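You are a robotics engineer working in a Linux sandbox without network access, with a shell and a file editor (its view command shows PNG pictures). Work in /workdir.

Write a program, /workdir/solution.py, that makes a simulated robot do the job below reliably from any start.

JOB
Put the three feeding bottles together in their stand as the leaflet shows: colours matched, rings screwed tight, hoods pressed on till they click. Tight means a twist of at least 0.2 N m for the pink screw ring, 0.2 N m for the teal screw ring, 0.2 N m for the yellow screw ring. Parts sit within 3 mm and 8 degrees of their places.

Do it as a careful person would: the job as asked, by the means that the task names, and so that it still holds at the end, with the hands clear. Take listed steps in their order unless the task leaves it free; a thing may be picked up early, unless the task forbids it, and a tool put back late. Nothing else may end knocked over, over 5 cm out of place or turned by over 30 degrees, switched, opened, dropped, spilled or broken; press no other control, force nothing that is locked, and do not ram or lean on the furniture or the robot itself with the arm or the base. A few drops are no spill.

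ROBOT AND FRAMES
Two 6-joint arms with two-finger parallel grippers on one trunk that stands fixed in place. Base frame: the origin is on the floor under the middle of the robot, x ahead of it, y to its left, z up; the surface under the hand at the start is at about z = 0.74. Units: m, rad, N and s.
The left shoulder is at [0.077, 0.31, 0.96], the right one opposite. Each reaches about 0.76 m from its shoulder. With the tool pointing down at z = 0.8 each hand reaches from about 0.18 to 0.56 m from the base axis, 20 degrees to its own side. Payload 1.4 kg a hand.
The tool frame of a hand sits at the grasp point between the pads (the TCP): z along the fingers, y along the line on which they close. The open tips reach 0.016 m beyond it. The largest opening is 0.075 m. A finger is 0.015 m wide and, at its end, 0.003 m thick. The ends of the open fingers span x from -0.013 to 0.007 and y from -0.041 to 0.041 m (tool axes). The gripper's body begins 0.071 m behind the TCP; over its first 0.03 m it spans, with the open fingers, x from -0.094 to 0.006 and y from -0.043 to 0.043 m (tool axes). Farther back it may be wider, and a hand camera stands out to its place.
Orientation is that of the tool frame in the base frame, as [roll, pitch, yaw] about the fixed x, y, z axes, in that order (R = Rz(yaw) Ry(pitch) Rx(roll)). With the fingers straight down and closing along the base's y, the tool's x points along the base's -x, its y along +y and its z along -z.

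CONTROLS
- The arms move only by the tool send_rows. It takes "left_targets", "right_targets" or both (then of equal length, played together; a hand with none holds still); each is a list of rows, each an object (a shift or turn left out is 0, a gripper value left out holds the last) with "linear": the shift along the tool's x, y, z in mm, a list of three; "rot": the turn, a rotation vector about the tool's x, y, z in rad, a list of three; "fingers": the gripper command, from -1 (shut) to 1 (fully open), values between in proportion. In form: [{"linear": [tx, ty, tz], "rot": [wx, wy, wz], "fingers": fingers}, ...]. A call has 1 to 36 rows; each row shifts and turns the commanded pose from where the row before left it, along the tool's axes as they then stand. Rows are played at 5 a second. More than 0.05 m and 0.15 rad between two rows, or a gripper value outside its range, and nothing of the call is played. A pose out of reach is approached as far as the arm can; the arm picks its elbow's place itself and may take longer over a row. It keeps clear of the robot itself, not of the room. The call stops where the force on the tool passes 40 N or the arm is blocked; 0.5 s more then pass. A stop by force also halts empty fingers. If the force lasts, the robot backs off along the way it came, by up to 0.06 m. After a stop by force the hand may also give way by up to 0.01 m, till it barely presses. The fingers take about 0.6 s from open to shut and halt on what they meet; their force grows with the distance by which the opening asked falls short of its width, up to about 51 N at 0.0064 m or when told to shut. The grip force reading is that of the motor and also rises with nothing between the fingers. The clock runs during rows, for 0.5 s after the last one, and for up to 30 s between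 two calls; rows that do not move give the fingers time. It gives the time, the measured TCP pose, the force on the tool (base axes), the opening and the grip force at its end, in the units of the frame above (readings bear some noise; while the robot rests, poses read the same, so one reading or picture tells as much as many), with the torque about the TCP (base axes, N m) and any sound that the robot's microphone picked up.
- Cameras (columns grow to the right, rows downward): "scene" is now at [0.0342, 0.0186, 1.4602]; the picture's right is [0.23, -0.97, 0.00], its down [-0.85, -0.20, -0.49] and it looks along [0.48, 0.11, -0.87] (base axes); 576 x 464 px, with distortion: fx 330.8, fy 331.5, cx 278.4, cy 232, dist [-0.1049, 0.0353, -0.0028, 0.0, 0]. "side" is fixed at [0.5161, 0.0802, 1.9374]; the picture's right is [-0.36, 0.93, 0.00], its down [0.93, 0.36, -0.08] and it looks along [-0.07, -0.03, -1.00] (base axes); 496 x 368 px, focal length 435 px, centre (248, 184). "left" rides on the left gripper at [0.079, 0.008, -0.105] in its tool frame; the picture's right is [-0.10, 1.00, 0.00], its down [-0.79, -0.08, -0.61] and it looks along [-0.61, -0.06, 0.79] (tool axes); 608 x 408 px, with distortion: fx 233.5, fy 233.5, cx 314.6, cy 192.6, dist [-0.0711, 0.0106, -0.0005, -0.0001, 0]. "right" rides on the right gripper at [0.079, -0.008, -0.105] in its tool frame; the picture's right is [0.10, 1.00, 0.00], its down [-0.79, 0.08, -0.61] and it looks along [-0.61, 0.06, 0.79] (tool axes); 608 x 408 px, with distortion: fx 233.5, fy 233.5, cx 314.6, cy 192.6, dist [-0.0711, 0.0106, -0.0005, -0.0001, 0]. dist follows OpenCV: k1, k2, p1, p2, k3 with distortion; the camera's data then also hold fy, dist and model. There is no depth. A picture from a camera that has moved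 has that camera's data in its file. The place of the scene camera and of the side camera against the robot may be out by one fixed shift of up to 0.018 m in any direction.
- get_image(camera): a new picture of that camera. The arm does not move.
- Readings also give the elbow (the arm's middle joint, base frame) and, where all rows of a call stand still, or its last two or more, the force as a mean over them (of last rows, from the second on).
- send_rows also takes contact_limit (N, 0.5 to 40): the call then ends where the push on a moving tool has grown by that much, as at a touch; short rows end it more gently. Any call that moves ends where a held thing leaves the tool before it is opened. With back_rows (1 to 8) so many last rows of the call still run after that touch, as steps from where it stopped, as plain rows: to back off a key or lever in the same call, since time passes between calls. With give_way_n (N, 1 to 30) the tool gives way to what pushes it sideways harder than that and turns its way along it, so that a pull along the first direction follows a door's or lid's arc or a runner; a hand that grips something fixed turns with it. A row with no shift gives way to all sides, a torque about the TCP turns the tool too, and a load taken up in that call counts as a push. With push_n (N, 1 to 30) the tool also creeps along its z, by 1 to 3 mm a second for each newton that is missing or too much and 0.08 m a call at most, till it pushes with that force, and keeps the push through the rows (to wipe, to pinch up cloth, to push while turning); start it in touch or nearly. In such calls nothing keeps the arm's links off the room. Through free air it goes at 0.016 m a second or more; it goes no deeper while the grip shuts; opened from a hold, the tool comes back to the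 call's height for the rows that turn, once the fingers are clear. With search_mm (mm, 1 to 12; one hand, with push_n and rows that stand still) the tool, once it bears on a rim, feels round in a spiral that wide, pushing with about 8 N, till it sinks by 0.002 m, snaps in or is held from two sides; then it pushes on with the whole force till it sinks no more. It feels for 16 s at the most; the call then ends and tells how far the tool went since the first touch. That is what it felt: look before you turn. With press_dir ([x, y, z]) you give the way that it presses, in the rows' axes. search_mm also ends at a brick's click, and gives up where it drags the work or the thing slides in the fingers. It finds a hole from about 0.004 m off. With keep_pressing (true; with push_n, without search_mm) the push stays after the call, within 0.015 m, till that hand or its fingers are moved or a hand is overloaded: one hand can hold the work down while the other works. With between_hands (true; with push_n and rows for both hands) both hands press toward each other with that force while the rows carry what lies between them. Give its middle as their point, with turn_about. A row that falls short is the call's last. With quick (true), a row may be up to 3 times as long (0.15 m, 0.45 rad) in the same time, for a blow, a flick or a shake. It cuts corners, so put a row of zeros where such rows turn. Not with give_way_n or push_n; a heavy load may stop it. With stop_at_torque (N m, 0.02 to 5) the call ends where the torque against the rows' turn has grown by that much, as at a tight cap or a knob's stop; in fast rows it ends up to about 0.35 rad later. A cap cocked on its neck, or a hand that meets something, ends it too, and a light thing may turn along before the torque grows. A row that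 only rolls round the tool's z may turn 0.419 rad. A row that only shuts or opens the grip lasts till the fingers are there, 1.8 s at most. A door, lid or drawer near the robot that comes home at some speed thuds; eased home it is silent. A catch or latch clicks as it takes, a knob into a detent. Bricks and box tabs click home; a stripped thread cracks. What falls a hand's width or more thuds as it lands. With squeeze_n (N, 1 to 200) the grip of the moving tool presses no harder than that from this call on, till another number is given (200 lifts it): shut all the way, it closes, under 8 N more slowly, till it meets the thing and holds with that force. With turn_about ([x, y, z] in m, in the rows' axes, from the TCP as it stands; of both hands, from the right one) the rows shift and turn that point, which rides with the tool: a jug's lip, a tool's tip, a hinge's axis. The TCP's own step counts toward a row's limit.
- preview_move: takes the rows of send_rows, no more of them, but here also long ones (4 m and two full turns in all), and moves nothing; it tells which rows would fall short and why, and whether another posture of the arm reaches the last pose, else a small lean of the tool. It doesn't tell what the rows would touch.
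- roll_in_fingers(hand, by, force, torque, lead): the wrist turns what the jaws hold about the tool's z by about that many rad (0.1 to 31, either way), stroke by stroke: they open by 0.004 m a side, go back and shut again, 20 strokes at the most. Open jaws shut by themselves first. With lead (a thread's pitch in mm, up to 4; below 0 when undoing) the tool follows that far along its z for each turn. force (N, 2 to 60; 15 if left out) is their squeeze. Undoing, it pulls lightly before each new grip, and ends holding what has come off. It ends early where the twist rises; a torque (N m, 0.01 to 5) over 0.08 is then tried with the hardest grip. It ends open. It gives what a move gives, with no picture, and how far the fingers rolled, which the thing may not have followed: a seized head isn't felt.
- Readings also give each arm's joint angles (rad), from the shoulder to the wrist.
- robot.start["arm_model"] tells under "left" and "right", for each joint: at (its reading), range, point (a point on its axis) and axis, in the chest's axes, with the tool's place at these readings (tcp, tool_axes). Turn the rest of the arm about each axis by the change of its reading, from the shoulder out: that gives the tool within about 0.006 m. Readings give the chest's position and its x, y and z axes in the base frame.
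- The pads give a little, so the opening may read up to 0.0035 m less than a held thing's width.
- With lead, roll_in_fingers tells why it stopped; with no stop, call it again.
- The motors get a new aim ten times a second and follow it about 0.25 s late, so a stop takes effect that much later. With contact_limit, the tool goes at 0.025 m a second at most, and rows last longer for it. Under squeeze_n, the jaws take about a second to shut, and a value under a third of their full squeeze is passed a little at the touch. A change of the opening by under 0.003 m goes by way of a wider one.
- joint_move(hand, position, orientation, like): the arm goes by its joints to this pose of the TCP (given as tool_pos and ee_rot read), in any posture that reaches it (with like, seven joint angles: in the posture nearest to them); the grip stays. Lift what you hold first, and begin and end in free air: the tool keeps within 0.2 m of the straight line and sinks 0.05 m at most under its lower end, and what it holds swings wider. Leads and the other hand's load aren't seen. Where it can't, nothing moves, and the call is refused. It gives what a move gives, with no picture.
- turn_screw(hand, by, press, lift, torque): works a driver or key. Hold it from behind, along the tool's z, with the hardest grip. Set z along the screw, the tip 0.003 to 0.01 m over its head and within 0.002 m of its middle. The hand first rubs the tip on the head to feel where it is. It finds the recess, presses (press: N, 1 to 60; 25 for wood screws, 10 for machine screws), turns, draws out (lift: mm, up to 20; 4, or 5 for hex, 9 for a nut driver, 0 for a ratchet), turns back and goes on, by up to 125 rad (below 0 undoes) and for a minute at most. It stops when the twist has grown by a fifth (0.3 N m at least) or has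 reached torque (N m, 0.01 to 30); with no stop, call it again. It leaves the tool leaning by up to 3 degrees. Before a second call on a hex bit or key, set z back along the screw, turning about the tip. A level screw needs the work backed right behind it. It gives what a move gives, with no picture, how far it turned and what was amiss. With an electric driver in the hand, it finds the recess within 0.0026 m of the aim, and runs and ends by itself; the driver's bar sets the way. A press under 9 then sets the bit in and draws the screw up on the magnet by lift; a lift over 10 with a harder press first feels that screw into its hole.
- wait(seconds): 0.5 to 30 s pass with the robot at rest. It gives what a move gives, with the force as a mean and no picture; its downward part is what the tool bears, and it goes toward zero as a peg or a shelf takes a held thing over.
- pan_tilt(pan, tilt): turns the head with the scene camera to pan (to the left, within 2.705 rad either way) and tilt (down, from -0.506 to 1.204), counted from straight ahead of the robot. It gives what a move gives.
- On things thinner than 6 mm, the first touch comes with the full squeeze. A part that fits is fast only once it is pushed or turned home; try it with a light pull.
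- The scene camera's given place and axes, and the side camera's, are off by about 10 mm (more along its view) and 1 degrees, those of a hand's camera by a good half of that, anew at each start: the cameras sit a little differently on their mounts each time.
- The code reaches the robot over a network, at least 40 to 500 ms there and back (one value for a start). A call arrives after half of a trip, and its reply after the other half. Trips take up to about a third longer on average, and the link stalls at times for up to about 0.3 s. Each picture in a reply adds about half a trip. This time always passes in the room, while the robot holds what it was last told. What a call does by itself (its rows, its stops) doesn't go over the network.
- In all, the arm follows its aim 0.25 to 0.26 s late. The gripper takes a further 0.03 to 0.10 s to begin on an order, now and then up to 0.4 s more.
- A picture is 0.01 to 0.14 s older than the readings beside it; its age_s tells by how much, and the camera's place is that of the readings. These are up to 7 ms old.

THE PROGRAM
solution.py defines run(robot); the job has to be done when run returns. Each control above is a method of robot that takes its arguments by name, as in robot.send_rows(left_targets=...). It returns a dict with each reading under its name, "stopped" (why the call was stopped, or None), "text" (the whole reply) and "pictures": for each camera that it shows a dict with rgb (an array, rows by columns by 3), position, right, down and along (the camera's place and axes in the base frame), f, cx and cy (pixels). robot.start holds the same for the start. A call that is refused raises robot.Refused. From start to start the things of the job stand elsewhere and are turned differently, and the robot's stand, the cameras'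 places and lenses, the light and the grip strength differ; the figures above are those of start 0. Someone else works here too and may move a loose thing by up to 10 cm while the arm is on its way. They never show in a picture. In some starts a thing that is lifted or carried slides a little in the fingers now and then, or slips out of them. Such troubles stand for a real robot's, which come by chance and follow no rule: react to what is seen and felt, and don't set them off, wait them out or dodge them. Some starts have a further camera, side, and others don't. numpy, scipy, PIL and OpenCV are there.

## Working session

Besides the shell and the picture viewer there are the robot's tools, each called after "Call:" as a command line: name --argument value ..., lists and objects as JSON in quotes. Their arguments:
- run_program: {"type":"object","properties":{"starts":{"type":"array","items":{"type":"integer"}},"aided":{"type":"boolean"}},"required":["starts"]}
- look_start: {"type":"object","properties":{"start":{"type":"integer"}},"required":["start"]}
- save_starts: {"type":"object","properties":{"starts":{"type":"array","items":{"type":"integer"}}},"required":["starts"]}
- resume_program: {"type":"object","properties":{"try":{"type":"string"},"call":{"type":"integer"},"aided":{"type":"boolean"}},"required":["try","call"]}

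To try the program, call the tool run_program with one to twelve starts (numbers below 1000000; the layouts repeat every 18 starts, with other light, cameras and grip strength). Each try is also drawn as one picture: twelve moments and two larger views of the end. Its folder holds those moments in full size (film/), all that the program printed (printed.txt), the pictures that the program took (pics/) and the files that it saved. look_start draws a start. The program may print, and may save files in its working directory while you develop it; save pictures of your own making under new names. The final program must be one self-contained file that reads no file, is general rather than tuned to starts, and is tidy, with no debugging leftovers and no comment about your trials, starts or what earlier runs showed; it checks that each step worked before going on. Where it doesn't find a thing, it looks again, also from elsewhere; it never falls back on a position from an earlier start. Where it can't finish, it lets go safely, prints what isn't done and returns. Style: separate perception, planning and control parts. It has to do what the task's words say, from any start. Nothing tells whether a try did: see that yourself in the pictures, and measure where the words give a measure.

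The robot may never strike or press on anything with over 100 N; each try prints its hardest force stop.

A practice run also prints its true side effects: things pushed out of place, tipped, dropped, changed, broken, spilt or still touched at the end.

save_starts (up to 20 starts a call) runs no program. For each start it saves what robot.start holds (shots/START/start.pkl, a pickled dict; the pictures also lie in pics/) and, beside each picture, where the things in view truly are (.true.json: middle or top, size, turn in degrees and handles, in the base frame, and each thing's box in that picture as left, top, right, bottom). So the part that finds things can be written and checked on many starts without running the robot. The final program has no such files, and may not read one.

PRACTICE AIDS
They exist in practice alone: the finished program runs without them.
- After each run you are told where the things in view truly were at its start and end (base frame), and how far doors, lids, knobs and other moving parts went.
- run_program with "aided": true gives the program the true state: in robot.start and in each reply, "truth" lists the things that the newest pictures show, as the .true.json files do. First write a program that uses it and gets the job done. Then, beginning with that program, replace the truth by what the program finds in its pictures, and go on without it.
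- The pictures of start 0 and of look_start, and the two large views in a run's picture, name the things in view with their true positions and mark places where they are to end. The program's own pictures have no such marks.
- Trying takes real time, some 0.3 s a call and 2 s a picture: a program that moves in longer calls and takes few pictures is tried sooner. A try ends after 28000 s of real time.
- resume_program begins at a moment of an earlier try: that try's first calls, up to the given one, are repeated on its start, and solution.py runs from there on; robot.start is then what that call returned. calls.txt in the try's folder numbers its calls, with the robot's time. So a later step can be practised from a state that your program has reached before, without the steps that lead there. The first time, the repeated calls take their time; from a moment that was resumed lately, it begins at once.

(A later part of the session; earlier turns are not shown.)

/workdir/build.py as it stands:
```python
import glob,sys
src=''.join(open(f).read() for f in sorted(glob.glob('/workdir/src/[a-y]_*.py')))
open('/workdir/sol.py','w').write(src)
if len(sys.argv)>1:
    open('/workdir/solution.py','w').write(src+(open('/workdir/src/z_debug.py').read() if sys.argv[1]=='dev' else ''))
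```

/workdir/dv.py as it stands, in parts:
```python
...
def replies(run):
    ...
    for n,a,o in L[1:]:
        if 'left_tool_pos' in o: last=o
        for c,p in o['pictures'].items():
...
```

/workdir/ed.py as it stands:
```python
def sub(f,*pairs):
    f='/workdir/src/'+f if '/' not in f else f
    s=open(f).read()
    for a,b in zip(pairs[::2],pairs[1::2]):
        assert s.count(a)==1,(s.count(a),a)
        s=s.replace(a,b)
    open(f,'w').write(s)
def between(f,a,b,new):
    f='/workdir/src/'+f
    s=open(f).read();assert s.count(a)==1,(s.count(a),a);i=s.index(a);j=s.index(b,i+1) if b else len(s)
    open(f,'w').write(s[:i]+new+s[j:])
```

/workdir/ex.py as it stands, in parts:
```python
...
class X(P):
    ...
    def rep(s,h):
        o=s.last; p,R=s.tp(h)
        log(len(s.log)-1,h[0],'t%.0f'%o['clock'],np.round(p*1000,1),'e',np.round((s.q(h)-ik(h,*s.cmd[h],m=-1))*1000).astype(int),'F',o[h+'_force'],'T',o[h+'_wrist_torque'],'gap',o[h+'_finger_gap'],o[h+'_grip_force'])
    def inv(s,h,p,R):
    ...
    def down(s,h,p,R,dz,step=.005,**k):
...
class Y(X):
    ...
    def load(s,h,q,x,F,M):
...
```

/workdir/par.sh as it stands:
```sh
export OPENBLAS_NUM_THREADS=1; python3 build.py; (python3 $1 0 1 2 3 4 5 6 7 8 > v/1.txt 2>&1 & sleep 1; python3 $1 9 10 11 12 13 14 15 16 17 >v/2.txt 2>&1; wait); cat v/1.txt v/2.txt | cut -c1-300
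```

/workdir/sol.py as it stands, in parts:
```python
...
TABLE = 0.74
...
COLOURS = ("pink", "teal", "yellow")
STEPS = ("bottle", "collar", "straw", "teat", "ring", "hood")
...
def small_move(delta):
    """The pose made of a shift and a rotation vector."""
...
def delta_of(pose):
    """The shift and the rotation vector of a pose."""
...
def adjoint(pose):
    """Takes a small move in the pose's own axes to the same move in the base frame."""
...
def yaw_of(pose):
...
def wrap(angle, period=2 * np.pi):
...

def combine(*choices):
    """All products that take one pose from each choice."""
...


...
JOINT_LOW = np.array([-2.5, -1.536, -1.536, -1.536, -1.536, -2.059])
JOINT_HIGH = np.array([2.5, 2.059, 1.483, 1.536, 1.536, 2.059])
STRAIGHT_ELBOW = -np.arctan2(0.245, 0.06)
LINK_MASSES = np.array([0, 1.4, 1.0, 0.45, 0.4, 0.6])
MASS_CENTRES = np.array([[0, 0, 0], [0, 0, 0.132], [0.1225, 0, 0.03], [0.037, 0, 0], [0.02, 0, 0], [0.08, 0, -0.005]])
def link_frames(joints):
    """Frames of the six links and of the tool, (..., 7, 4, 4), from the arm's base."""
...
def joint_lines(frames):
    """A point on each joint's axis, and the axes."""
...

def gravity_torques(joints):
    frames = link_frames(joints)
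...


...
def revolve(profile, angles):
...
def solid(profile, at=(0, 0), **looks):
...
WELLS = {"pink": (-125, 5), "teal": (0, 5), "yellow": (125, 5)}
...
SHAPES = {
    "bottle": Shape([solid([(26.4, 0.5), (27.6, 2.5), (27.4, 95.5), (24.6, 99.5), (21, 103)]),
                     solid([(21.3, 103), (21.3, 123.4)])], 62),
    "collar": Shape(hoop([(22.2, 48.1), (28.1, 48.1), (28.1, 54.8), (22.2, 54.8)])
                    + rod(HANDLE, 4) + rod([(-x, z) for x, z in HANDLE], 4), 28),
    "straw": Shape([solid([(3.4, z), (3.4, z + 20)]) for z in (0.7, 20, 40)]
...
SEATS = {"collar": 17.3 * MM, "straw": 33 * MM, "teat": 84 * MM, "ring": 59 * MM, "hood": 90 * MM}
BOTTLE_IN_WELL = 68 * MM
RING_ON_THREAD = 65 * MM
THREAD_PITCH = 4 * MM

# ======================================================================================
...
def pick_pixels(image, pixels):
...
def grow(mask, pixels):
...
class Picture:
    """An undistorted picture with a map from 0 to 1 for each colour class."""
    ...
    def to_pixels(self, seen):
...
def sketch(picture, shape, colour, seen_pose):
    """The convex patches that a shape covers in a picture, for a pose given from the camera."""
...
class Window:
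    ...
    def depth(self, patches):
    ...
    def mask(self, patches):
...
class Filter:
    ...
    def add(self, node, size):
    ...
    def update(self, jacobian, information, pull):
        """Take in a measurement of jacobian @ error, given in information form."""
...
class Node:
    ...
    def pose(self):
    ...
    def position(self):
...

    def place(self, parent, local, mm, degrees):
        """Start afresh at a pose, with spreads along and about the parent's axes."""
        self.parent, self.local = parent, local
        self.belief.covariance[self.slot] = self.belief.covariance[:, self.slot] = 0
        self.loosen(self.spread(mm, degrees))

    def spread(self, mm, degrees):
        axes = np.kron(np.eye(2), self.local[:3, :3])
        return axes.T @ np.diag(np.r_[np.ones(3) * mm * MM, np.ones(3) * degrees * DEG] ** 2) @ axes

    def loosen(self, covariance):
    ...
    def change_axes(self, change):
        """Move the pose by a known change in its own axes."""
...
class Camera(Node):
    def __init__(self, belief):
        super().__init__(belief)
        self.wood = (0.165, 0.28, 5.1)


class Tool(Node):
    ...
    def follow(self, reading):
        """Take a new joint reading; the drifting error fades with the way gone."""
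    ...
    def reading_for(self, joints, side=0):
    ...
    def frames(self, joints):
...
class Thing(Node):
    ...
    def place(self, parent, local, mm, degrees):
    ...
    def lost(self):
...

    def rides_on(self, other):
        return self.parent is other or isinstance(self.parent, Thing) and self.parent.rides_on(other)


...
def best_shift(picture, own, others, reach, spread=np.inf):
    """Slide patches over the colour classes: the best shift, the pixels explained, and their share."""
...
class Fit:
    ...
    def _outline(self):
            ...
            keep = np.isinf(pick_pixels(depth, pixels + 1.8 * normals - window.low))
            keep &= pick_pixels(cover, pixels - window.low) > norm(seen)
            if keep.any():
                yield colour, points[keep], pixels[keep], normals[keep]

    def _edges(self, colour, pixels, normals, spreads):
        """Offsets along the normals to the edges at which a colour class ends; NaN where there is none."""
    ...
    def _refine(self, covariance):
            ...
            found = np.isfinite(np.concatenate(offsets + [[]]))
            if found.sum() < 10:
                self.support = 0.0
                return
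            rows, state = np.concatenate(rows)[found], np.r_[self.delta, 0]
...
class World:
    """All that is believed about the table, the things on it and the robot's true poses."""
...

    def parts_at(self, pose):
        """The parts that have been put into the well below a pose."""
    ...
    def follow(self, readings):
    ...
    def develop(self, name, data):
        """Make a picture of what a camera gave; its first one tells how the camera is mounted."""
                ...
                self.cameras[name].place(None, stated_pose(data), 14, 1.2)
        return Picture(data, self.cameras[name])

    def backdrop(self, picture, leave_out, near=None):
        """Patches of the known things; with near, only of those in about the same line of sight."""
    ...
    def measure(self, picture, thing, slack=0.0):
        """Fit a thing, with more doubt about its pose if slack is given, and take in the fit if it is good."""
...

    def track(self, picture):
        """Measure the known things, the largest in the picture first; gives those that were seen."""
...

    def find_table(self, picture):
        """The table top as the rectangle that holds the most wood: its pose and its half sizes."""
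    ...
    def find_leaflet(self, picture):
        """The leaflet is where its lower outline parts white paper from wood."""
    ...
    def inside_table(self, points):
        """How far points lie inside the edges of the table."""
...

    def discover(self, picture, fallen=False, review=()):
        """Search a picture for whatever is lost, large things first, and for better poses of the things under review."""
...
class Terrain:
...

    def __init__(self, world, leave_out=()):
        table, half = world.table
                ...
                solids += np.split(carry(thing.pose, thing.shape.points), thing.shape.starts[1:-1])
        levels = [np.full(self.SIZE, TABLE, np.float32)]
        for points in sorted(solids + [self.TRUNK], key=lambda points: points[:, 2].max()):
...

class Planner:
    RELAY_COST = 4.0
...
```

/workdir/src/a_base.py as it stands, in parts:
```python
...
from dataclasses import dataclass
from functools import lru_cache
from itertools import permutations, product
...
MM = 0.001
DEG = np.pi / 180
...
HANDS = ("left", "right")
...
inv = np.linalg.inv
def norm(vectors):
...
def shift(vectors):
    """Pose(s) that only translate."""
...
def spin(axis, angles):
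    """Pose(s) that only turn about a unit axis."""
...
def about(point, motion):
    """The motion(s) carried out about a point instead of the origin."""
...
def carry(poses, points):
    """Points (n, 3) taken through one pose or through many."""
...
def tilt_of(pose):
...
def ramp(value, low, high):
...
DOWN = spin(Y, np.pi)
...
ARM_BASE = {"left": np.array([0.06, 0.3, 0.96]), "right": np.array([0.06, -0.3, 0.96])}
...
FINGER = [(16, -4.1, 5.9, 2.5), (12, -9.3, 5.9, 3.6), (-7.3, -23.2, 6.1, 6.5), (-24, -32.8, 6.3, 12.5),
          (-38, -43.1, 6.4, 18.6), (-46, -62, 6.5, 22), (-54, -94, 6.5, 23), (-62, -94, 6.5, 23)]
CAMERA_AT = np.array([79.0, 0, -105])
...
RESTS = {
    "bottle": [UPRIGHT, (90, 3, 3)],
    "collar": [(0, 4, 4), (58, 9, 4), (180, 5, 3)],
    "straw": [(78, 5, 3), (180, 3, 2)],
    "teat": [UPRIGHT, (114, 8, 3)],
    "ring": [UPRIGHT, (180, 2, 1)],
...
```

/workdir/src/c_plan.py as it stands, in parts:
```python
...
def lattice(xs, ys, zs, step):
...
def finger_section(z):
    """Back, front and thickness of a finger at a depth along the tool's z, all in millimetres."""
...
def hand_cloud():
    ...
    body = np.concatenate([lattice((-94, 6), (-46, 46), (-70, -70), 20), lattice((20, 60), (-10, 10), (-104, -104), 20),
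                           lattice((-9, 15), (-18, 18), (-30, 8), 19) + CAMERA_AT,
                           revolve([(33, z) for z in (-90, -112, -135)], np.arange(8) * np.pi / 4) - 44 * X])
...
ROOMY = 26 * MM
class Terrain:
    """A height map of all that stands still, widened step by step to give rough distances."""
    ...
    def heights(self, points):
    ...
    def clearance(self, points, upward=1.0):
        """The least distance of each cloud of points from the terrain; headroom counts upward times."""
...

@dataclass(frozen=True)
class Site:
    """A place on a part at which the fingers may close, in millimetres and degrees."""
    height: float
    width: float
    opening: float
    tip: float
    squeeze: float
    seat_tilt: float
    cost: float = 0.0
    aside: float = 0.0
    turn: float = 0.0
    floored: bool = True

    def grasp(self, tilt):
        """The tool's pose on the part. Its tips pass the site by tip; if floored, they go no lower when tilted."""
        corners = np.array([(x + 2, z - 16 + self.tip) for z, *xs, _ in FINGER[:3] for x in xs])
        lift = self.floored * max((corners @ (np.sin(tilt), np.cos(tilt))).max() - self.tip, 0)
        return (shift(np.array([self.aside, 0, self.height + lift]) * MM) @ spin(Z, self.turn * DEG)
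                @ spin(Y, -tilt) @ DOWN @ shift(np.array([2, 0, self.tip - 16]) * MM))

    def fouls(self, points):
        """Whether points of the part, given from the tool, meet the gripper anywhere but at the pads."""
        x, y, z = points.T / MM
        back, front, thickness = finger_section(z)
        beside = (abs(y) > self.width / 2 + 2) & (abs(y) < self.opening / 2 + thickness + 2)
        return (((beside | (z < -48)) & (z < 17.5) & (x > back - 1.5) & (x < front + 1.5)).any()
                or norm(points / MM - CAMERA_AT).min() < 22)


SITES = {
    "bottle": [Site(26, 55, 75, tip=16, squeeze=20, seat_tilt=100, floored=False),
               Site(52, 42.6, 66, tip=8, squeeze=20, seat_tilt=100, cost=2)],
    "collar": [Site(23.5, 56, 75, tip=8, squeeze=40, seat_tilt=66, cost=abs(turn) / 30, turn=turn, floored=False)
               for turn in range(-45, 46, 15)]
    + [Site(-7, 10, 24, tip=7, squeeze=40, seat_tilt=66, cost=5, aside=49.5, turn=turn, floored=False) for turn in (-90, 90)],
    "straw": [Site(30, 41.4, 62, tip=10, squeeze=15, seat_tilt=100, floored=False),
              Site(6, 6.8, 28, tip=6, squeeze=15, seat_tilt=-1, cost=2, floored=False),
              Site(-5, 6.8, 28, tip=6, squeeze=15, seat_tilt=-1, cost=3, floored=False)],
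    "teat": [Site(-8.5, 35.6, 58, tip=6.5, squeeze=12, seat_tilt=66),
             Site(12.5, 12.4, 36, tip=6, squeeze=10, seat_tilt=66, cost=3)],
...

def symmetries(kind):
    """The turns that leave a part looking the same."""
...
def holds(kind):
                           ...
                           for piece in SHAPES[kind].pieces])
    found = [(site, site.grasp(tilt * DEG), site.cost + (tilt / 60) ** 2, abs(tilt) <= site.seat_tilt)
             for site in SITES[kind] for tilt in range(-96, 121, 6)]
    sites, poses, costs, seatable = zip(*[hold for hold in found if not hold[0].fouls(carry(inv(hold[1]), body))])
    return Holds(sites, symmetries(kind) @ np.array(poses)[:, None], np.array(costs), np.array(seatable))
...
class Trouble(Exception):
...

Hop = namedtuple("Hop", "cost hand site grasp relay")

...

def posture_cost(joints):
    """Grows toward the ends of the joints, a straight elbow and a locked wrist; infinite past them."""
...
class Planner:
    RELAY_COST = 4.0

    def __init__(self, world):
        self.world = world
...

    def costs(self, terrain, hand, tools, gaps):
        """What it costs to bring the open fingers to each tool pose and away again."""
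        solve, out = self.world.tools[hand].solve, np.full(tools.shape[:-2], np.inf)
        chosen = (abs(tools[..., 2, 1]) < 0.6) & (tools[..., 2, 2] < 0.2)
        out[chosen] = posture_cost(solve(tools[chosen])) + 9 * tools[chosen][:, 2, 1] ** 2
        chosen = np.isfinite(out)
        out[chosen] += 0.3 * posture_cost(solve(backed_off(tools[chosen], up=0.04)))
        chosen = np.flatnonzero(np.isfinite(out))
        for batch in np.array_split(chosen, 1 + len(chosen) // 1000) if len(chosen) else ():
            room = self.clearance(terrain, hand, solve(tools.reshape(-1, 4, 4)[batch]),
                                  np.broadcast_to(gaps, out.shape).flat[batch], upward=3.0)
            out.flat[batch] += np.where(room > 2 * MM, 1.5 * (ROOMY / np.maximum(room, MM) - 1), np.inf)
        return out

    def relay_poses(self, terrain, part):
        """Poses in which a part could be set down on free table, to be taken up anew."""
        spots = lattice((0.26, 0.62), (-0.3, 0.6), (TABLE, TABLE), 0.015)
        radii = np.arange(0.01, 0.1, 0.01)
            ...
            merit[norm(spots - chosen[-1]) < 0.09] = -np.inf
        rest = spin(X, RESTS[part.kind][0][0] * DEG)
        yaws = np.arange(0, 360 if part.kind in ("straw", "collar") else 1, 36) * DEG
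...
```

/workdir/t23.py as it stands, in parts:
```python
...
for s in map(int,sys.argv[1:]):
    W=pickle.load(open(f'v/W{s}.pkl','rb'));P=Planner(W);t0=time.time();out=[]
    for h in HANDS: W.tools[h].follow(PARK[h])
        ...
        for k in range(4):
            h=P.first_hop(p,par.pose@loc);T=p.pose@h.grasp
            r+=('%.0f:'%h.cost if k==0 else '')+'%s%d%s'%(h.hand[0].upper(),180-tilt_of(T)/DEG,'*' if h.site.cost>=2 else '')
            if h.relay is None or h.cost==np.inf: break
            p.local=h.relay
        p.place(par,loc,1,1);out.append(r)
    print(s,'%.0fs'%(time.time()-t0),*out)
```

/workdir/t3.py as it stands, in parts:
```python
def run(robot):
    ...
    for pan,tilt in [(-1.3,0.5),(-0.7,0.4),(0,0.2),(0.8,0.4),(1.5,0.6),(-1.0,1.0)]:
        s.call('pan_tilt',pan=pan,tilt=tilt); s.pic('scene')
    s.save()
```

View /workdir/v/a.png

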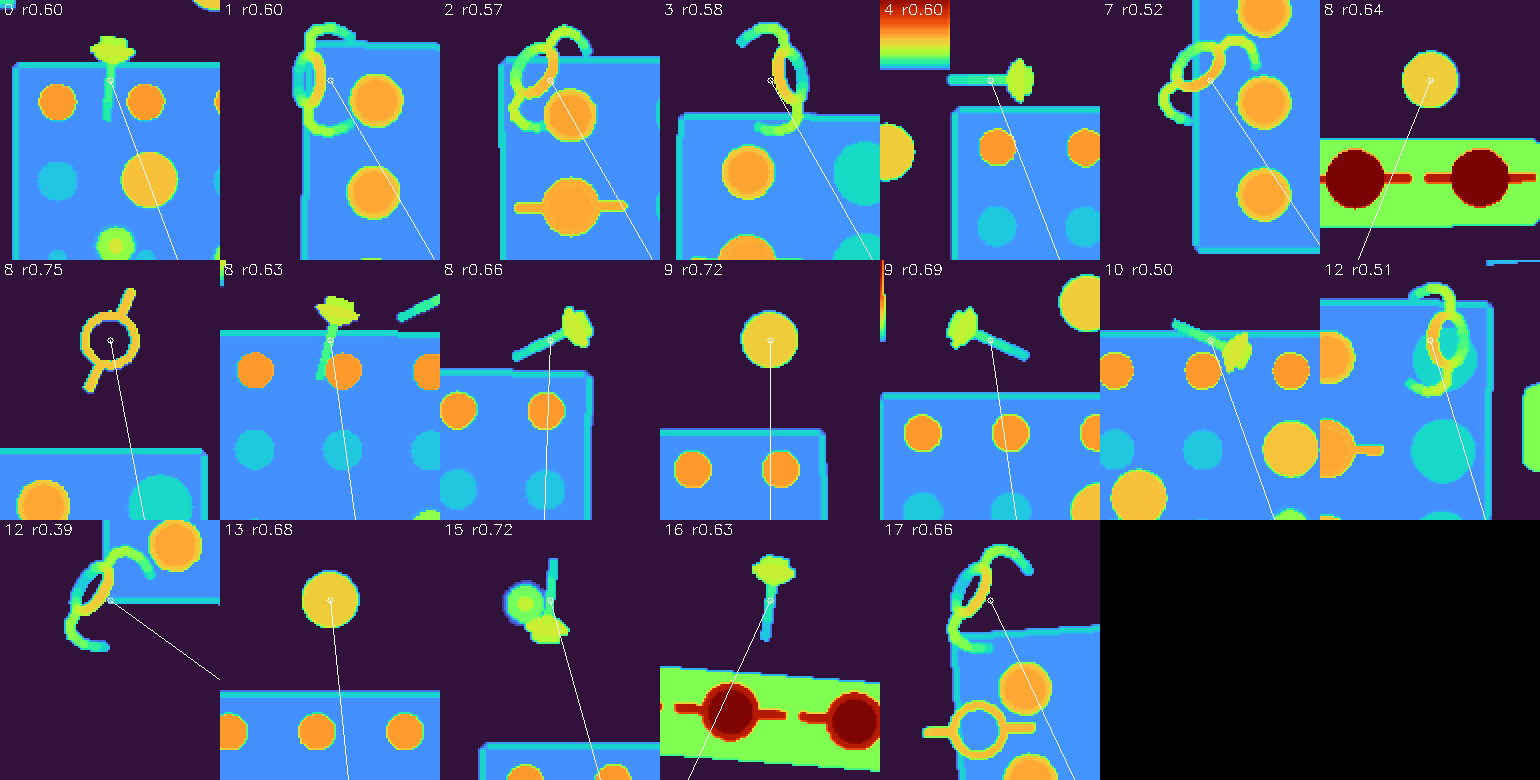

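```bash
cd /workdir && python3 - <<'EOF'
from ed import *
between('c_plan.py','@dataclass(frozen=True)','def symmetries','''@dataclass(frozen=True)
class Site:
    """A place on a part at which the fingers may close, in millimetres and degrees."""
    at: tuple
    width: float
    opening: float
    tip: float
    cost: float = 0.0
    seat_tilt: float = -1.0
    turn: float = 0.0
    roll: float = 0.0
    floored: bool = False

    @property
    def contact(self):
        """The site as seen from the tool."""
        return np.array([-2, 0, 16 - self.tip]) * MM

    def grasp(self, tilt):
        """The tool's pose on the part. Its tips pass the site by tip; if floored, they go no lower when tilted."""
        corners = np.array([(x, 0, z) for z, *xs, _ in FINGER[:3] for x in xs]) * MM - self.contact
        lift = self.floored * max((corners @ (np.sin(tilt), 0, np.cos(tilt))).max() - self.tip * MM, 0)
        return (shift(np.array(self.at) * MM) @ spin(Z, self.turn * DEG) @ spin(X, self.roll * DEG) @ shift(lift * Z)
                @ spin(Y, -tilt) @ DOWN @ shift(-self.contact))

    def fouls(self, points):
        """Whether points of the part, given from the tool, meet the gripper anywhere but at the pads."""
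        x, y, z = points.T / MM
        back, front, thickness = finger_section(z)
        beside = (abs(y) > self.width / 2 + 2) & (abs(y) < self.opening / 2 + thickness + 2)
        return (((beside | (z < -48)) & (z < 17.5) & (x > back - 1.5) & (x < front + 1.5)).any()
                or norm(points / MM - CAMERA_AT).min() < 22)


SITES = {
    "bottle": [Site((0, 0, 26), 55, 75, tip=16, seat_tilt=100),
               Site((0, 0, 52), 42.6, 66, tip=8, cost=2, seat_tilt=100, floored=True)],
    "collar": [*(Site((0, 0, 23.5), 56, 75, tip=8, cost=abs(turn) / 30, seat_tilt=60, turn=turn)
                 for turn in range(-30, 31, 15)),
               *(Site((48, 0, 17), 8, 30, tip=8, cost=4, turn=turn) for turn in (0, 180)),
               *(Site((39, 0, 23.5), 8, 26, tip=6, cost=5, turn=turn, roll=roll) for turn in (0, 180) for roll in (-50, 50)),
               *(Site((25 * np.cos(angle * DEG), 25 * np.sin(angle * DEG), 23.5), 8, 24, tip=6, cost=3, turn=angle + side,
                      roll=roll) for angle in (45, 68, 90, 112, 135) for side in (-90, 90) for roll in (-90, 0, 90))],
    "straw": [Site((0, 0, 30), 41.4, 62, tip=10, seat_tilt=100),
              Site((0, 0, 30), 41.4, 52, tip=7, cost=2, seat_tilt=100),
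              Site((0, 0, 37), 26.5, 42, tip=4, cost=4, floored=True),
              *(Site((0, 0, height), 6.8, 26, tip=6, cost=cost) for height, cost in ((6, 3), (-5, 4))),
              *(Site((0, 11, 30), 21, 38, tip=5, cost=4, turn=90 + roll, roll=roll) for roll in (-90, 90))],
    "teat": [Site((0, 0, -8.5), 35.6, 58, tip=6.5, seat_tilt=66, floored=True),
             Site((0, 0, 12.5), 12.4, 36, tip=6, cost=3, floored=True)],
    "ring": [Site((0, 0, -0.5), 56.6, 75, tip=6, seat_tilt=48, floored=True),
             Site((0, 0, -0.5), 56.6, 66, tip=6, cost=2, seat_tilt=48, floored=True)],
    "hood": [Site((0, 0, -8), 54, 75, tip=10, seat_tilt=42, floored=True),
             Site((0, 0, 6), 52.6, 75, tip=10, cost=2, floored=True)],
}
SQUEEZE = {"bottle": 20, "collar": 40, "straw": 15, "teat": 12, "ring": 30, "hood": 30}


''')
between('c_plan.py','    found = [(site, site.grasp','    sites, poses, costs','''    found = [(site, site.grasp(tilt * DEG), site.cost + (tilt / 60) ** 2, abs(tilt) <= site.seat_tilt)
             for site in SITES[kind] for tilt in range(-132, 133, 12 if site.roll or site.cost > 2.5 and kind == "collar" else 6)]
''')
between('c_plan.py','Hop = namedtuple','def posture_cost','''def backed_off(tools, distance):
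    """Tool pose(s) raised in the plane of the pads."""
    way = Z - tools[..., 2, 1, None] * tools[..., :3, 1]
    return shift(distance * way / norm(way)[..., None]) @ tools


''')
between('c_plan.py','    def costs(self','    def relay_poses','''    def costs(self, terrain, hand, tools, gaps):
        """What it costs to bring the open fingers to each tool pose and away again."""
        solve, layout = self.world.tools[hand].solve, tools.shape[:-2]
        tools, gaps = tools.reshape(-1, 4, 4), np.broadcast_to(gaps, layout).ravel()
        out = np.where((abs(tools[:, 2, 1]) < 0.75) & (tools[:, 2, 2] < 0.2), 6 * tools[:, 2, 1] ** 2, np.inf)
        for weight, distance in ((1.0, 0.0), (0.3, 0.03)):
            chosen = np.flatnonzero(np.isfinite(out))
            joints = solve(backed_off(tools[chosen], distance))
            out[chosen] += weight * posture_cost(joints)
            joints, chosen = joints[np.isfinite(out[chosen])], chosen[np.isfinite(out[chosen])]
            for first in range(0, len(chosen), 500):
                batch = slice(first, first + 500)
                room = self.clearance(terrain, hand, joints[batch], gaps[chosen[batch]], upward=4.0)
                out[chosen[batch]] += np.where(room > 2 * MM, weight * 1.5 * (ROOMY / np.maximum(room, MM) - 1), np.inf)
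        return out.reshape(layout)

''')
between('c_plan.py','        rest = spin(X, RESTS[part.kind][0][0] * DEG)',None,'''        poses = [np.zeros((0, 4, 4))]
        for tilt, *_ in RESTS[part.kind][:2 if part.kind == "collar" else 1]:
            rest, yaws = spin(X, tilt * DEG), np.arange(0, 360 if tilt else 360 / len(symmetries(part.kind)), 45)
            poses += [shift(spot - carry(rest, part.shape.points)[:, 2].min() * Z) @ spin(Z, yaws * DEG) @ rest for spot in chosen]
        return np.concatenate(poses)


Pick = namedtuple("Pick", "cost hand site grasp")


class Route:
    """The cheapest way of a part to its seat: straight there, or set down on the table and taken anew."""

    RELAY_COST = 5.0
    SKEWS = [(x * DEG, z * DEG) for x in range(-30, 31, 10) for z in range(-30, 31, 10) if 0 < np.hypot(x, z) < 33]

    def __init__(self, planner, part, seat):
        self.planner, self.part, self.seat, self.holds = planner, part, seat, holds(part.kind)
        self.terrain = Terrain(planner.world, [part])
        self.around_seat = Terrain(planner.world, [part] + planner.world.parts_at(seat))
        self.gaps = np.array([[site.opening * MM] for site in self.holds.sites])
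        self.seating = {hand: self._reach(self.around_seat, hand, seat[None], self.holds.seatable)[0] for hand in HANDS}

    def _reach(self, terrain, hand, poses, wanted=slice(None), stride=1):
        """The cost of each hold on the part at each of its poses."""
        out = np.full((len(poses), len(self.gaps)), np.inf)
        tools = poses[:, None, None] @ self.holds.poses[wanted, ::stride]
        out[:, wanted] = self.planner.costs(terrain, hand, tools, self.gaps[wanted]).min(2)
        return out

    @cached_property
    def relays(self):
        """The relay poses, the cost from each to the seat, and for each hand the cost onward from each hold."""
        poses = self.planner.relay_poses(self.terrain, self.part)
        reach = {hand: self._reach(self.terrain, hand, poses, stride=1 if self.part.kind == "collar" else 3) for hand in HANDS}
        onward = self.seating
        for _ in range(2):
            rest = self.RELAY_COST + np.min([(reach[hand] + self.holds.costs + onward[hand]).min(1) for hand in HANDS], 0)
            onward = {hand: np.vstack([self.seating[hand], reach[hand] + rest[:, None]]).min(0) for hand in HANDS}
        return poses, rest, onward

    def picks(self, skews, failed=()):
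        """For each hand and skew: the grasps, and what it costs to take the part with each where it lies."""
        contacts = np.array([[site.contact] for site in self.holds.sites])
        for hand, (x, z) in product(HANDS, skews):
            if norm(self.part.position - ARM_BASE[hand]) < 0.85:
                grasps = self.holds.poses @ about(contacts, spin(X, x) @ spin(Z, z))
                tools = self.part.pose @ grasps
                costs = self.planner.costs(self.terrain, hand, tools, self.gaps) + self.holds.costs[:, None] + 20 * np.hypot(x, z)
                for tool in failed:
                    costs += 4 * ramp(np.linalg.norm(tools - tool, axis=(2, 3)), 0.7, 0.2)
                yield hand, grasps, costs

    def best_pick(self, failed=()):
        def cheapest(onward):
            found = [Pick(np.inf, None, None, None)]
            for hand, grasps, costs in picks:
                total = costs + onward[hand][:, None]
                index = np.unravel_index(np.argmin(total), total.shape)
                found.append(Pick(total[index], hand, self.holds.sites[index[0]], grasps[index]))
            return min(found, key=lambda pick: pick.cost)

        def easiest():
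            return min((costs.min() for *_, costs in picks), default=np.inf)

        picks = list(self.picks([(0, 0)], failed))
        if easiest() > 11:
            picks += self.picks(self.SKEWS, failed)
        direct = cheapest(self.seating)
        return direct if direct.cost <= easiest() + self.RELAY_COST + 2 else cheapest(self.relays[2])

    def best_goal(self, hand, site):
        """Where to take the part as it lies in the hand: a pose, and whether that is its seat."""
        def cheapest(terrain, poses, extra):
            poses = poses[:, None] @ symmetries(self.part.kind)
            costs = self.planner.costs(terrain, hand, poses @ inv(self.part.local), site.opening * MM) + extra
            return (costs.min(), poses.reshape(-1, 4, 4)[np.argmin(costs)]) if costs.size else (np.inf, None)

        fit_to_seat = site.seat_tilt > 0 and np.pi - tilt_of(self.part.local) < (site.seat_tilt + 10) * DEG
        seated = cheapest(self.around_seat, self.seat[None], 0 if fit_to_seat else np.inf)
        relayed = cheapest(self.terrain, self.relays[0], self.relays[1][:, None]) if seated[0] > self.RELAY_COST + 2 else seated
        if min(seated[0], relayed[0]) == np.inf:
            raise Trouble(f"no place to put the {self.part}")
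        return (seated[1], True) if seated[0] <= relayed[0] else (relayed[1], False)


''')
sub('c_plan.py','''    RELAY_COST = 4.0

''','','lattice((-9, 15), (-18, 18), (-30, 8), 19)','lattice((-9, 15), (-16, 16), (-18, 8), 16)')
sub('a_base.py','import lru_cache','import cached_property, lru_cache')
sub('/workdir/t23.py','''            h=P.first_hop(p,par.pose@loc);T=p.pose@h.grasp
''','''            R=Route(P,p,par.pose@loc);h=R.best_pick()
            if h.cost==np.inf: r+='INF';break
            T=p.pose@h.grasp;H=R.holds;m=np.array([x==h.site for x in H.sites]);G=H.poses[m].reshape(-1,4,4);d=np.linalg.norm(G-h.grasp,axis=(1,2));p.local=inv(G[d.argmin()]);r+='~'*int(d.min()/.2)
            try: p.local,done=R.best_goal(h.hand,h.site)
            except Trouble: r+='TR';break
''',"'*' if h.site.cost>=2 else ''","'(%d)'%SITES[p.kind].index(h.site) if h.site.cost>=2 else ''",'''            if h.relay is None or h.cost==np.inf: break
            p.local=h.relay
''','''            if done: break
''','out.append(r)',"out+=[r] if 'INF' in r or '(' in r or '~' in r or len(r)>5 else []")
EOF
bash par.sh t23.py
```

```text
0 13s |bo |co |st 7:R34L30 19:R39(2)L48 10:R15(1)L30 |te |ri |ho 8:R48L0 5:R36L6
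1 7s |bo |co INF |st 11:L31(5)L30 |te 12:R53(1)L18 |ri |ho 6:R42L11
2 6s |bo |co 36:L40(40)L49(12)L6 |st 11:L38(1) |te |ri 11:R6L0 |ho
3 7s |bo |co INF |st 16:L21(3)L35 |te |ri |ho 5:R29L0
4 7s |bo |co INF 26:L29(16)L49(12)L6 |st 20:R37(5)L36 |te |ri 4:L24(1) |ho
5 4s |bo |co |st |te 7:R12L11 |ri 4:L23(1) 4:L11(1) |ho
6 5s |bo |co |st 11:R28(2)L24 10:L8(1) |te |ri |ho
7 9s |bo |co 27:L45(11)L43(39)L36 8:L59L42 |st 7:L23(1) 11:R31(1)L17 |te |ri 10:R5L24 4:L30(1) |ho 12:R48L30 6:R30L30
8 10s |bo |co ~~~24:L55(6)L24 |st 8:R45L30 18:R45(2)L30 ~~23:R44(5)L9 |te |ri 11:R42L18 |ho 5:R12L18 INF
9 9s |bo |co ~10:L60 |st 11:R38(5)L24 ~~23:R54(6)L17 |te |ri |ho 5:R0L18 6:R30L24 ~~~24:R59(1)R36
10 7s |bo |co |st 21:R32(2)L42 8:L5(1) 5:R12(1) |te |ri |ho 8:R54(1)L0
11 8s |bo |co ~7:L43 |st 14:R12(4)L17 |te 7:R24L6 |ri 10:R0L0 |ho
12 6s |bo |co 11:L42(12)L6 23:L27(29)L49(39)L6 |st |te |ri 5:L36(1) |ho
13 14s |bo |co |st 11:R41(5)L19 15:R36(1)L30 19:L14(3)L30 |te 7:R11L11 |ri 10:L48(1) |ho 6:R36L11 ~16:R54(1)L18
14 5s |bo |co |st 10:R15(1) |te |ri 10:R12L6 |ho 6:R30L6
15 9s |bo |co |st ~21:R53L30 4:R9(1) |te ~18:R60(1)L11 |ri 10:R0L0 |ho
16 10s |bo |co |st 20:R47(2)L30 16:R55(5)L24 |te 12:R54(1)R18 |ri 10:R5L11 |ho 6:R17L18
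17 11s |bo |co 24:L42(28)L43(39)L11 |st 10:L46(5)L35 13:R32(6)L48 |te 7:R12L6 |ri 10:R6L6 |ho 6:R41L11
```

```bash
cd /workdir && cat > t24.py <<'EOF'
import build,sol as S,time,sys,pickle
from dv import *
from sol import *
PARK={'left':np.array([.5,-.6,.1,.9,0,0]),'right':np.array([0,-.6,.1,.9,0,0])}
for k in('collar','straw'): H=holds(k);print(k,[(i,sum(s==t for s in H.sites)) for i,t in enumerate(SITES[k])])
for s,c in((1,0),(3,0),(4,1),(2,0)):
    W=pickle.load(open(f'v/W{s}.pkl','rb'));P=Planner(W)
    for h in HANDS: W.tools[h].follow(PARK[h])
    for p in W.parts[:3]: p.place(W.stand,shift(np.r_[np.array(WELLS[p.colour])*MM,BOTTLE_IN_WELL]),1,1)
    p=W.parts[3+c];R=Route(P,p,W.parts[c].pose@shift(SEATS[p.kind]*Z))
    for h,g,co in R.picks([(0,0)]):
        m=co.min(1);o=np.argsort(m)[:8];print(s,[(SITES['collar'].index(R.holds.sites[i]),round(m[i]),R.relays[2][h][i].round().item()) for i in o if m[i]<99])
    print(R.relays[1].round(),R.relays[0][:20:4,:2,3].round(2).tolist())
EOF
export OPENBLAS_NUM_THREADS=1; python3 t24.py
```

```text
collar [(0, 38), (1, 33), (2, 32), (3, 33), (4, 38), (5, 15), (6, 13), (7, 0), (8, 0), (9, 0), (10, 0), (11, 16), (12, 1), (13, 12), (14, 13), (15, 2), (16, 14), (17, 17), (18, 2), (19, 12), (20, 14), (21, 2), (22, 14), (23, 15), (24, 2), (25, 13), (26, 13), (27, 2), (28, 15), (29, 14), (30, 2), (31, 14), (32, 12), (33, 1), (34, 17), (35, 14), (36, 1), (37, 13), (38, 12), (39, 2), (40, 16)]
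straw [(0, 45), (1, 45), (2, 39), (3, 19), (4, 25), (5, 8), (6, 8)]
1 [(16, 10, inf), (22, 10, inf), (16, 10, inf), (22, 10, inf), (34, 10, inf), (22, 10, inf), (28, 11, inf), (31, 14, inf)]
[] []
3 [(29, 5, inf), (23, 5, inf), (35, 5, inf), (17, 6, inf), (23, 6, inf), (17, 7, inf), (29, 7, inf), (11, 7, inf)]
[ 5.  5.  6.  5.  5.  6.  6.  5.  5.  6.  6.  6.  6.  7.  8.  7. 17. inf inf inf 17. inf inf inf inf inf inf inf 17. inf inf inf 19. inf inf 18. 17. 21. inf inf inf inf
 inf inf inf 17. 21. inf] [[0.26, 0.25], [0.52, 0.18], [0.28, 0.34], [0.62, 0.52], [0.26, 0.25]]
4 [(11, 6, inf), (23, 6, inf), (23, 6, inf), (23, 6, inf), (11, 6, inf), (17, 6, inf), (17, 6, inf), (23, 6, inf)]
[ 6.  6.  6.  6.  5.  6.  6.  5. inf inf inf 21. 17. inf inf inf inf inf inf inf 17. inf inf inf] [[0.3, 0.25], [0.54, 0.22], [0.3, 0.25], [0.3, 0.25], [0.54, 0.22]]
2 [(40, 9, inf), (40, 12, 24.0), (37, 16, 24.0), (34, 21, inf)]
[ 5.  6.  6.  5.  5.  6.  6.  5. inf inf inf inf 17. inf inf inf 16. inf inf inf 17. inf inf inf] [[0.3, 0.15], [0.32, 0.24], [0.3, 0.15], [0.3, 0.15], [0.32, 0.24]]
```

```bash
cd /workdir && python3 - <<'EOF'
from ed import *
between('c_plan.py','''               *(Site((39, 0, 23.5), 8''','''    "straw": [Site''','''               *(Site((radius * np.cos(angle * DEG), radius * np.sin(angle * DEG), 23.5), width, 26, tip=6, cost=3,
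                      turn=angle + side, roll=roll) for angle in (45, 68, 90, 112, 135) for side in (-90, 90)
                 for roll, radius, width in ((-90, 25, 7), (0, 24, 9), (90, 25, 7)))],
''')
between('c_plan.py','        spots = lattice((0.26','Pick = namedtuple','''        def free(points, level):
            return (terrain.heights(points)[..., level] < TABLE + MM) & (self.world.inside_table(points) > 0.015)

        spots = lattice((0.24, 0.62), (-0.4, 0.75), (TABLE, TABLE), 0.012)
        spots = spots[free(spots, 5)]
        around = revolve([(radius, 0) for radius in (0.04, 0.055, 0.07, 0.09)], np.arange(24) * np.pi / 12)
        merits = free(spots[:, None] + around, 2).mean(1) - np.maximum(*(norm(spots - base) for base in ARM_BASE.values()))
        poses = []
        for tilt, *_ in RESTS[part.kind][:2 if part.kind == "collar" else 1]:
            yaws = np.arange(0, 360 if tilt else 360 / len(symmetries(part.kind)), 45)
            for rest in spin(Z, yaws * DEG) @ spin(X, tilt * DEG):
                points = carry(rest, part.shape.points)
                merit = np.where(free(spots[:, None] + points[:: len(points) // 60], 4).all(1), merits, -np.inf)
                for _ in range(3 if len(yaws) > 1 else 6):
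                    if np.isfinite(merit.max()):
                        spot = spots[np.argmax(merit)]
                        poses.append(shift(spot - points[:, 2].min() * Z) @ rest)
                        merit[norm(spots - spot) < 0.09] = -np.inf
        return np.reshape(poses, (-1, 4, 4))


''')
EOF
bash par.sh t23.py | sed 's/|ri.*//'
```

```text
0 13s |bo |co |st 7:R34L36 18:R39(2)R17 10:R7R17 |te 
1 7s |bo |co 29:L40(18)L38(35)L6 |st 11:L17 |te 12:R53(1)L18 
2 6s |bo |co 28:L41(36)L49(8)L6 |st 11:L38(1) |te 
3 8s |bo |co 14:L40(8)L0 |st 16:L21(3)L30 |te 
4 10s |bo |co 27:L37(19)L38(8)L18 27:L27(13)L38(8)L18 |st 17:R34(5)L24 |te 
5 5s |bo |co |st |te 7:R0L6 
6 6s |bo |co |st 15:R45(2)L17 10:L8(1) |te 
7 10s |bo |co 27:L51(12)L38(35)L36 8:L59L42 |st 7:L23(1) 11:R31(1)L17 |te 
8 13s |bo |co ~~~23:L55(6)L24 |st 8:R39L30 17:R45(2)L30 20:R43(2)R30 |te 
9 11s |bo |co ~10:L60 |st 11:R34(5)L24 ~~21:R54(6)R36 |te 
10 7s |bo |co |st 23:L40(2)L30 8:L5(1) 5:R12(1) |te 
11 7s |bo |co ~7:L43 |st 14:R12(4)L17 |te 7:R24L6 
12 7s |bo |co 11:L35(8)L0 22:L27(19)R58(32)L6 |st |te 
13 15s |bo |co |st 12:R37(5)L30 15:R36(1)L30 19:L14(3)L30 |te 7:R11L11 
14 5s |bo |co |st 10:R15(1) |te 
15 9s |bo |co |st ~21:R53L30 4:R9(1) |te ~18:R60(1)L11 
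16 8s |bo |co |st 20:R49(3)L30 16:R55(5)L13 |te 12:R54(1)R18 
17 11s |bo |co 24:L42(24)L38(35)L0 |st 11:L46(5)L48 13:R32(6)L48 |te 7:R12L11 
```

```bash
cd /workdir && python3 - <<'EOF'
from ed import *
sub('c_plan.py','''

Pick = namedtuple''','''
    def open_view(self, hand, load):
        """Where a hand's camera shows neither its own gripper nor its load."""
        camera, gripper = self.world.cameras[hand], self.world.grippers[hand]
        hidden = (~camera.picture.valid).astype(np.uint8)
        for thing in filter(None, (gripper, load)):
            for patch in sketch(camera.picture, thing.shape, None, inv(camera.local) @ thing.local):
                cv2.fillConvexPoly(hidden, patch.pixels.astype(np.int32), 1)
        hidden[[0, -1]] = hidden[:, [0, -1]] = 1
        return ~grow(hidden.view(bool), 10)

    def view(self, hand, points, gap, load=None, near=None, subject=(), distance=0.17, used=()):
        """Joints at which a hand's camera sees points from a distance: near a tool pose, away from the eyes used."""
        tool, camera, uniform = self.world.tools[hand], self.world.cameras[hand], self.random.uniform
        centre, count = points.mean(0), 1500
        heading = np.arctan2(*(centre - ARM_BASE[hand])[1::-1])
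        tools = (shift(centre + uniform((-0.17, -0.17, 0.02), (0.17, 0.17, distance + 0.03), (count, 3)))
                 @ spin(Z, heading + uniform(-2, 2, count)) @ spin(Y, uniform(-1.1, 0.3, count))
                 @ spin(X, uniform(-0.5, 0.5, count)) @ DOWN)
        if near is not None:
            tools = np.r_[tools, shift(uniform((-0.08, -0.08, 0.01), (0.08, 0.08, 0.13), (count, 3))) @ near
                          @ spin(X, uniform(-0.3, 0.3, count)) @ spin(Y, uniform(-0.3, 0.3, count))]
        joints = tool.solve(tools)
        costs = 0.15 * posture_cost(joints) + (0.5 * norm(joints - tool.joints) if near is None
                                               else 2 * norm(joints - np.nan_to_num(tool.solve(near))))
        tools, joints, costs = (values[np.isfinite(costs)] for values in (tools, joints, costs))
        eyes = (tools @ camera.local)[:, None, :3, 3]
        shown = pick_pixels(self.open_view(hand, load), camera.picture.to_pixels(carry(inv(tools @ camera.local), points)))
        rays = points + np.linspace(0.05, 0.8, 16)[:, None, None, None] * (eyes - points)
        shown &= (rays[..., 2] > Terrain(self.world, subject).heights(rays)[..., 0]).all(0)
        costs += 8 * (1 - shown.mean(1)) + 3 * abs(norm(eyes[:, 0] - centre) / distance - 1)
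        for eye in used:
            costs += 3 * ramp(norm(eyes[:, 0] - eye), 0.12, 0.02)
        best = np.argsort(costs)[:400]
        room = self.clearance(Terrain(self.world), hand, joints[best], gap, load=load)
        if not (room > 0.018).any():
            raise Trouble("no free view")
        return joints[best[room > 0.018][0]]

    def path(self, hand, goal, gap, load=None):
        """Closely spaced joints from here to a goal: straight if that is free, else up, across and down."""
        tool, terrain = self.world.tools[hand], Terrain(self.world)

        def climb(joints, height, drift):
            pose = tool.frames(joints)[-1]
            rises = np.arange(0, height - pose[2, 3], 0.015)[1:, None]
            steps = tool.solve(shift(rises * Z + ramp(rises, 0.03, 0.12) * drift) @ pose)
            return np.vstack([joints, np.clip(steps[np.isfinite(steps).all(1)], JOINT_LOW + 0.06, JOINT_HIGH - 0.06)])

        best = np.inf, np.inf, None
        for trial in range(70):
            height = 0.76 + 0.025 * trial if trial < 14 else self.random.uniform(0.85, 1.12)
            drifts = self.random.normal((-0.02, 0, 0), (0.05, 0.05, 0), (2, 3)) * (trial >= 14)
            joints = densify(np.r_[climb(tool.joints, height, drifts[0]), climb(goal, height, drifts[1])[::-1]], 0.025)
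            room = self.clearance(terrain, hand, joints, gap, load=load)
            way = np.r_[0, np.cumsum(norm(np.diff(tool.frames(joints)[:, -1, :3, 3], axis=0)))]
            lack = (np.minimum(ROOMY, np.minimum(room[0] + 0.3 * way, room[-1] + 0.3 * (way[-1] - way))) - room).max()
            best = min(best, (way[-1] + 50 * lack, lack, joints), key=lambda tried: tried[0])
            if best[1] < (3 if trial < 14 else 8) * MM:
                break
        if best[1] > 21 * MM:
            raise Trouble("no free path")
        return best[2]

    def stroke(self, hand, ring, angle, press):
        """The best tool poses for turning a ring or hood clockwise by up to an angle, and how hard the arm can press there."""
        options, tool = holds(ring.kind), self.world.tools[hand]
        usable = options.seatable & np.array([site is SITES[ring.kind][0] for site in options.sites])
        tools = shift(ring.position) @ options.poses[usable, ::-1]
        costs = self.costs(Terrain(self.world, self.world.parts_at(ring.pose)), hand, tools, STROKE_OPENING)
        strength = np.zeros(costs.shape)
        strength[costs < 12] = press_limit(tool.solve(tools[costs < 12]))
        step, best = 2 * np.pi / tools.shape[1], Stroke(-np.inf, hand, None, 0, 0)
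        weakest, dearest = strength, costs
        for steps in range(1, 1 + min(int(np.ceil(angle / step)), 26)):
            jump = norm(tool.solve(np.roll(tools, -steps, 1)) - tool.solve(np.roll(tools, 1 - steps, 1))) > 0.45
            weakest = np.minimum(weakest, np.roll(strength, -steps, 1)) * ~jump
            dearest = np.maximum(dearest, np.roll(costs, -steps, 1))
            turn = min(steps * step, angle)
            merit = np.where(weakest > 0, np.log(turn) + 3 * np.minimum(weakest / press, 1) - 0.08 * dearest, -np.inf)
            index = np.unravel_index(np.argmax(merit), merit.shape)
            if merit[index] > best.merit:
                best = Stroke(merit[index], hand, shift(-ring.position) @ tools[index], turn, min(weakest[index], press))
        return best


Pick = namedtuple''','''class Planner:''','''def densify(joints, step):
    way = np.r_[0, np.cumsum(abs(np.diff(joints, axis=0)).max(1))]
    return resample(joints, way, np.linspace(0, way[-1], 2 + int(way[-1] / step)))


def press_limit(joints):
    """How hard an arm can press down before its command leads it so far that it counts as blocked."""
    tools = link_frames(joints)[:, -1, :3, 3]
    led = link_frames(joints + yielding(joints, tools, -15 * Z))[:, -1, :3, 3]
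    return 15 * GREATEST_LEAD / norm(led - tools)


GREATEST_LEAD = 0.085
STROKE_OPENING = 0.07
Stroke = namedtuple("Stroke", "merit hand start angle press")


class Planner:''','''    def __init__(self, world, leave_out=()):''','''    TOWER = solid([(30, 0), (30, 184)]).points * MM

    def __init__(self, world, leave_out=(), finished=False):''','''        levels = [np.full''','''        if finished:
            solids += [world.well(colour)[:3, 3] * (1, 1, 0) + TABLE * Z + self.TOWER for colour in COLOURS]
        levels = [np.full''',''' * MM

    TOWER''',''' * MM
    TOWER''')
sub('a_base.py','''def combine(''','''def resample(values, at, wanted):
    return np.stack([np.interp(wanted, at, column) for column in values.T], 1)


def combine(''','''def gravity_torques''','''def yielding(joints, point, force):
    """How far the joints' commands have to lead for the tool to push with a force at a point (from the arm's base)."""
    origins, axes = joint_lines(link_frames(joints))
    return COMPLIANCE * (np.cross(axes, point[..., None, :] - origins) * force[..., None, :]).sum(-1)


def gravity_torques''','LINK_MASSES =','COMPLIANCE = np.array([0.0135, 0.0135, 0.0135, 0.1085, 0.1085, 0.1085])\nLINK_MASSES =')
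sub('b_see.py','''    def parts_at(''','''    def well(self, colour):
        """The pose of a bottle that stands in the well of a colour."""
        return self.stand.pose @ shift(np.r_[np.array(WELLS[colour]) * MM, BOTTLE_IN_WELL])

    def parts_at(''','''        self.wood = (0.165, 0.28, 5.1)
''','''        self.wood = (0.165, 0.28, 5.1)
        self.picture = None
''','''        return Picture(data, self.cameras[name])''','''        self.cameras[name].picture = Picture(data, self.cameras[name])
        return self.cameras[name].picture''',
'''    def place(self, parent, local, mm, degrees):
        """Start afresh at a pose, with spreads along and about the parent's axes."""''','''    def place(self, parent, local, *spreads):
        """Start afresh at a pose."""''','self.loosen(self.spread(mm, degrees))','self.loosen(self.spread(*spreads))',
'''    def spread(self, mm, degrees):
        axes = np.kron(np.eye(2), self.local[:3, :3])
        return axes.T @ np.diag(np.r_[np.ones(3) * mm * MM, np.ones(3) * degrees * DEG] ** 2) @ axes
''','''    def spread(self, mm, degrees, pivot=None):
        """A covariance from spreads along and about the parent's axes; turns are about the origin or a pivot."""
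        axes = adjoint(inv(self.local) @ shift(self.local[:3, 3] if pivot is None else pivot))
        return axes @ np.diag(np.r_[np.ones(3) * mm * MM, np.ones(3) * degrees * DEG] ** 2) @ axes.T
''','''    def place(self, parent, local, mm, degrees):
        super().place(parent, local, mm, degrees)
''','''    def spread(self, *spreads):
        """A round part's turn about its own axis cannot be seen and is left alone."""
        free = np.r_[np.ones(5), self.kind == "collar" or self.kind not in STEPS]
        return super().spread(*spreads) * np.outer(free, free)

    def place(self, parent, local, *spreads):
        super().place(parent, local, *spreads)
''','''            keep &= pick_pixels(cover, pixels - window.low) > norm(seen)
''','''            keep &= pick_pixels(cover, pixels - window.low) > norm(seen)
            alike = window.mask([patch for patch in self.others if patch.colour == colour])
            alike &= window.depth([patch for patch in self.others if patch.colour == colour]) <= window.depth(self.others)
            keep &= ~pick_pixels(alike, pixels + 3 * normals - window.low)
''','''            if found.sum() < 10:
                self.support = 0.0
''','''            if found.sum() < 10:
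                self.support, self.in_view = 0.0, self.in_view * (len(found) > 15)
''')
sub('b_see.py','''            alike = window.mask([patch for patch in self.others if patch.colour == colour])
            alike &= window.depth([patch for patch in self.others if patch.colour == colour]) <= window.depth(self.others)
''','''            alike = np.less(*(window.depth([patch for patch in self.others if (patch.colour == colour) == same])
                              for same in (True, False)))
''')
EOF
cat > src/d_control.py <<'EOF'
# ======================================================================================
# Control
# ======================================================================================

class Link:
    """The robot's controls; every reading is passed on to the world."""

    def __init__(self, robot, world):
        self.robot, self.world, self.readings = robot, world, robot.start
        world.follow(robot.start)

    def call(self, control, **arguments):
        try:
            reply = getattr(self.robot, control)(**arguments)
        except self.robot.Refused as refusal:
            raise Trouble(f"{control} was refused: {refusal}") from None
        if "left_tool_pos" in reply:
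            self.readings = reply
            self.world.follow(reply)
        return reply

    def picture(self, camera):
        return self.world.develop(camera, self.call("get_image", camera=camera)["pictures"][camera])


class Arm:
    """One arm. Poses and joints are the true ones; the command leads them by what friction holds back."""

    ROWS_PER_CALL = 36
    WIDEST = 0.075

    def __init__(self, link, hand):
        self.link, self.hand, self.tool = link, hand, link.world.tools[hand]
        self.command = self.tool.reading
        self.leads = np.array([[-4, -9, -15, -5, -8, -12], [4, 14, 2, 9, 8, 3]]) * 1e-3
        self.load = self.site = None
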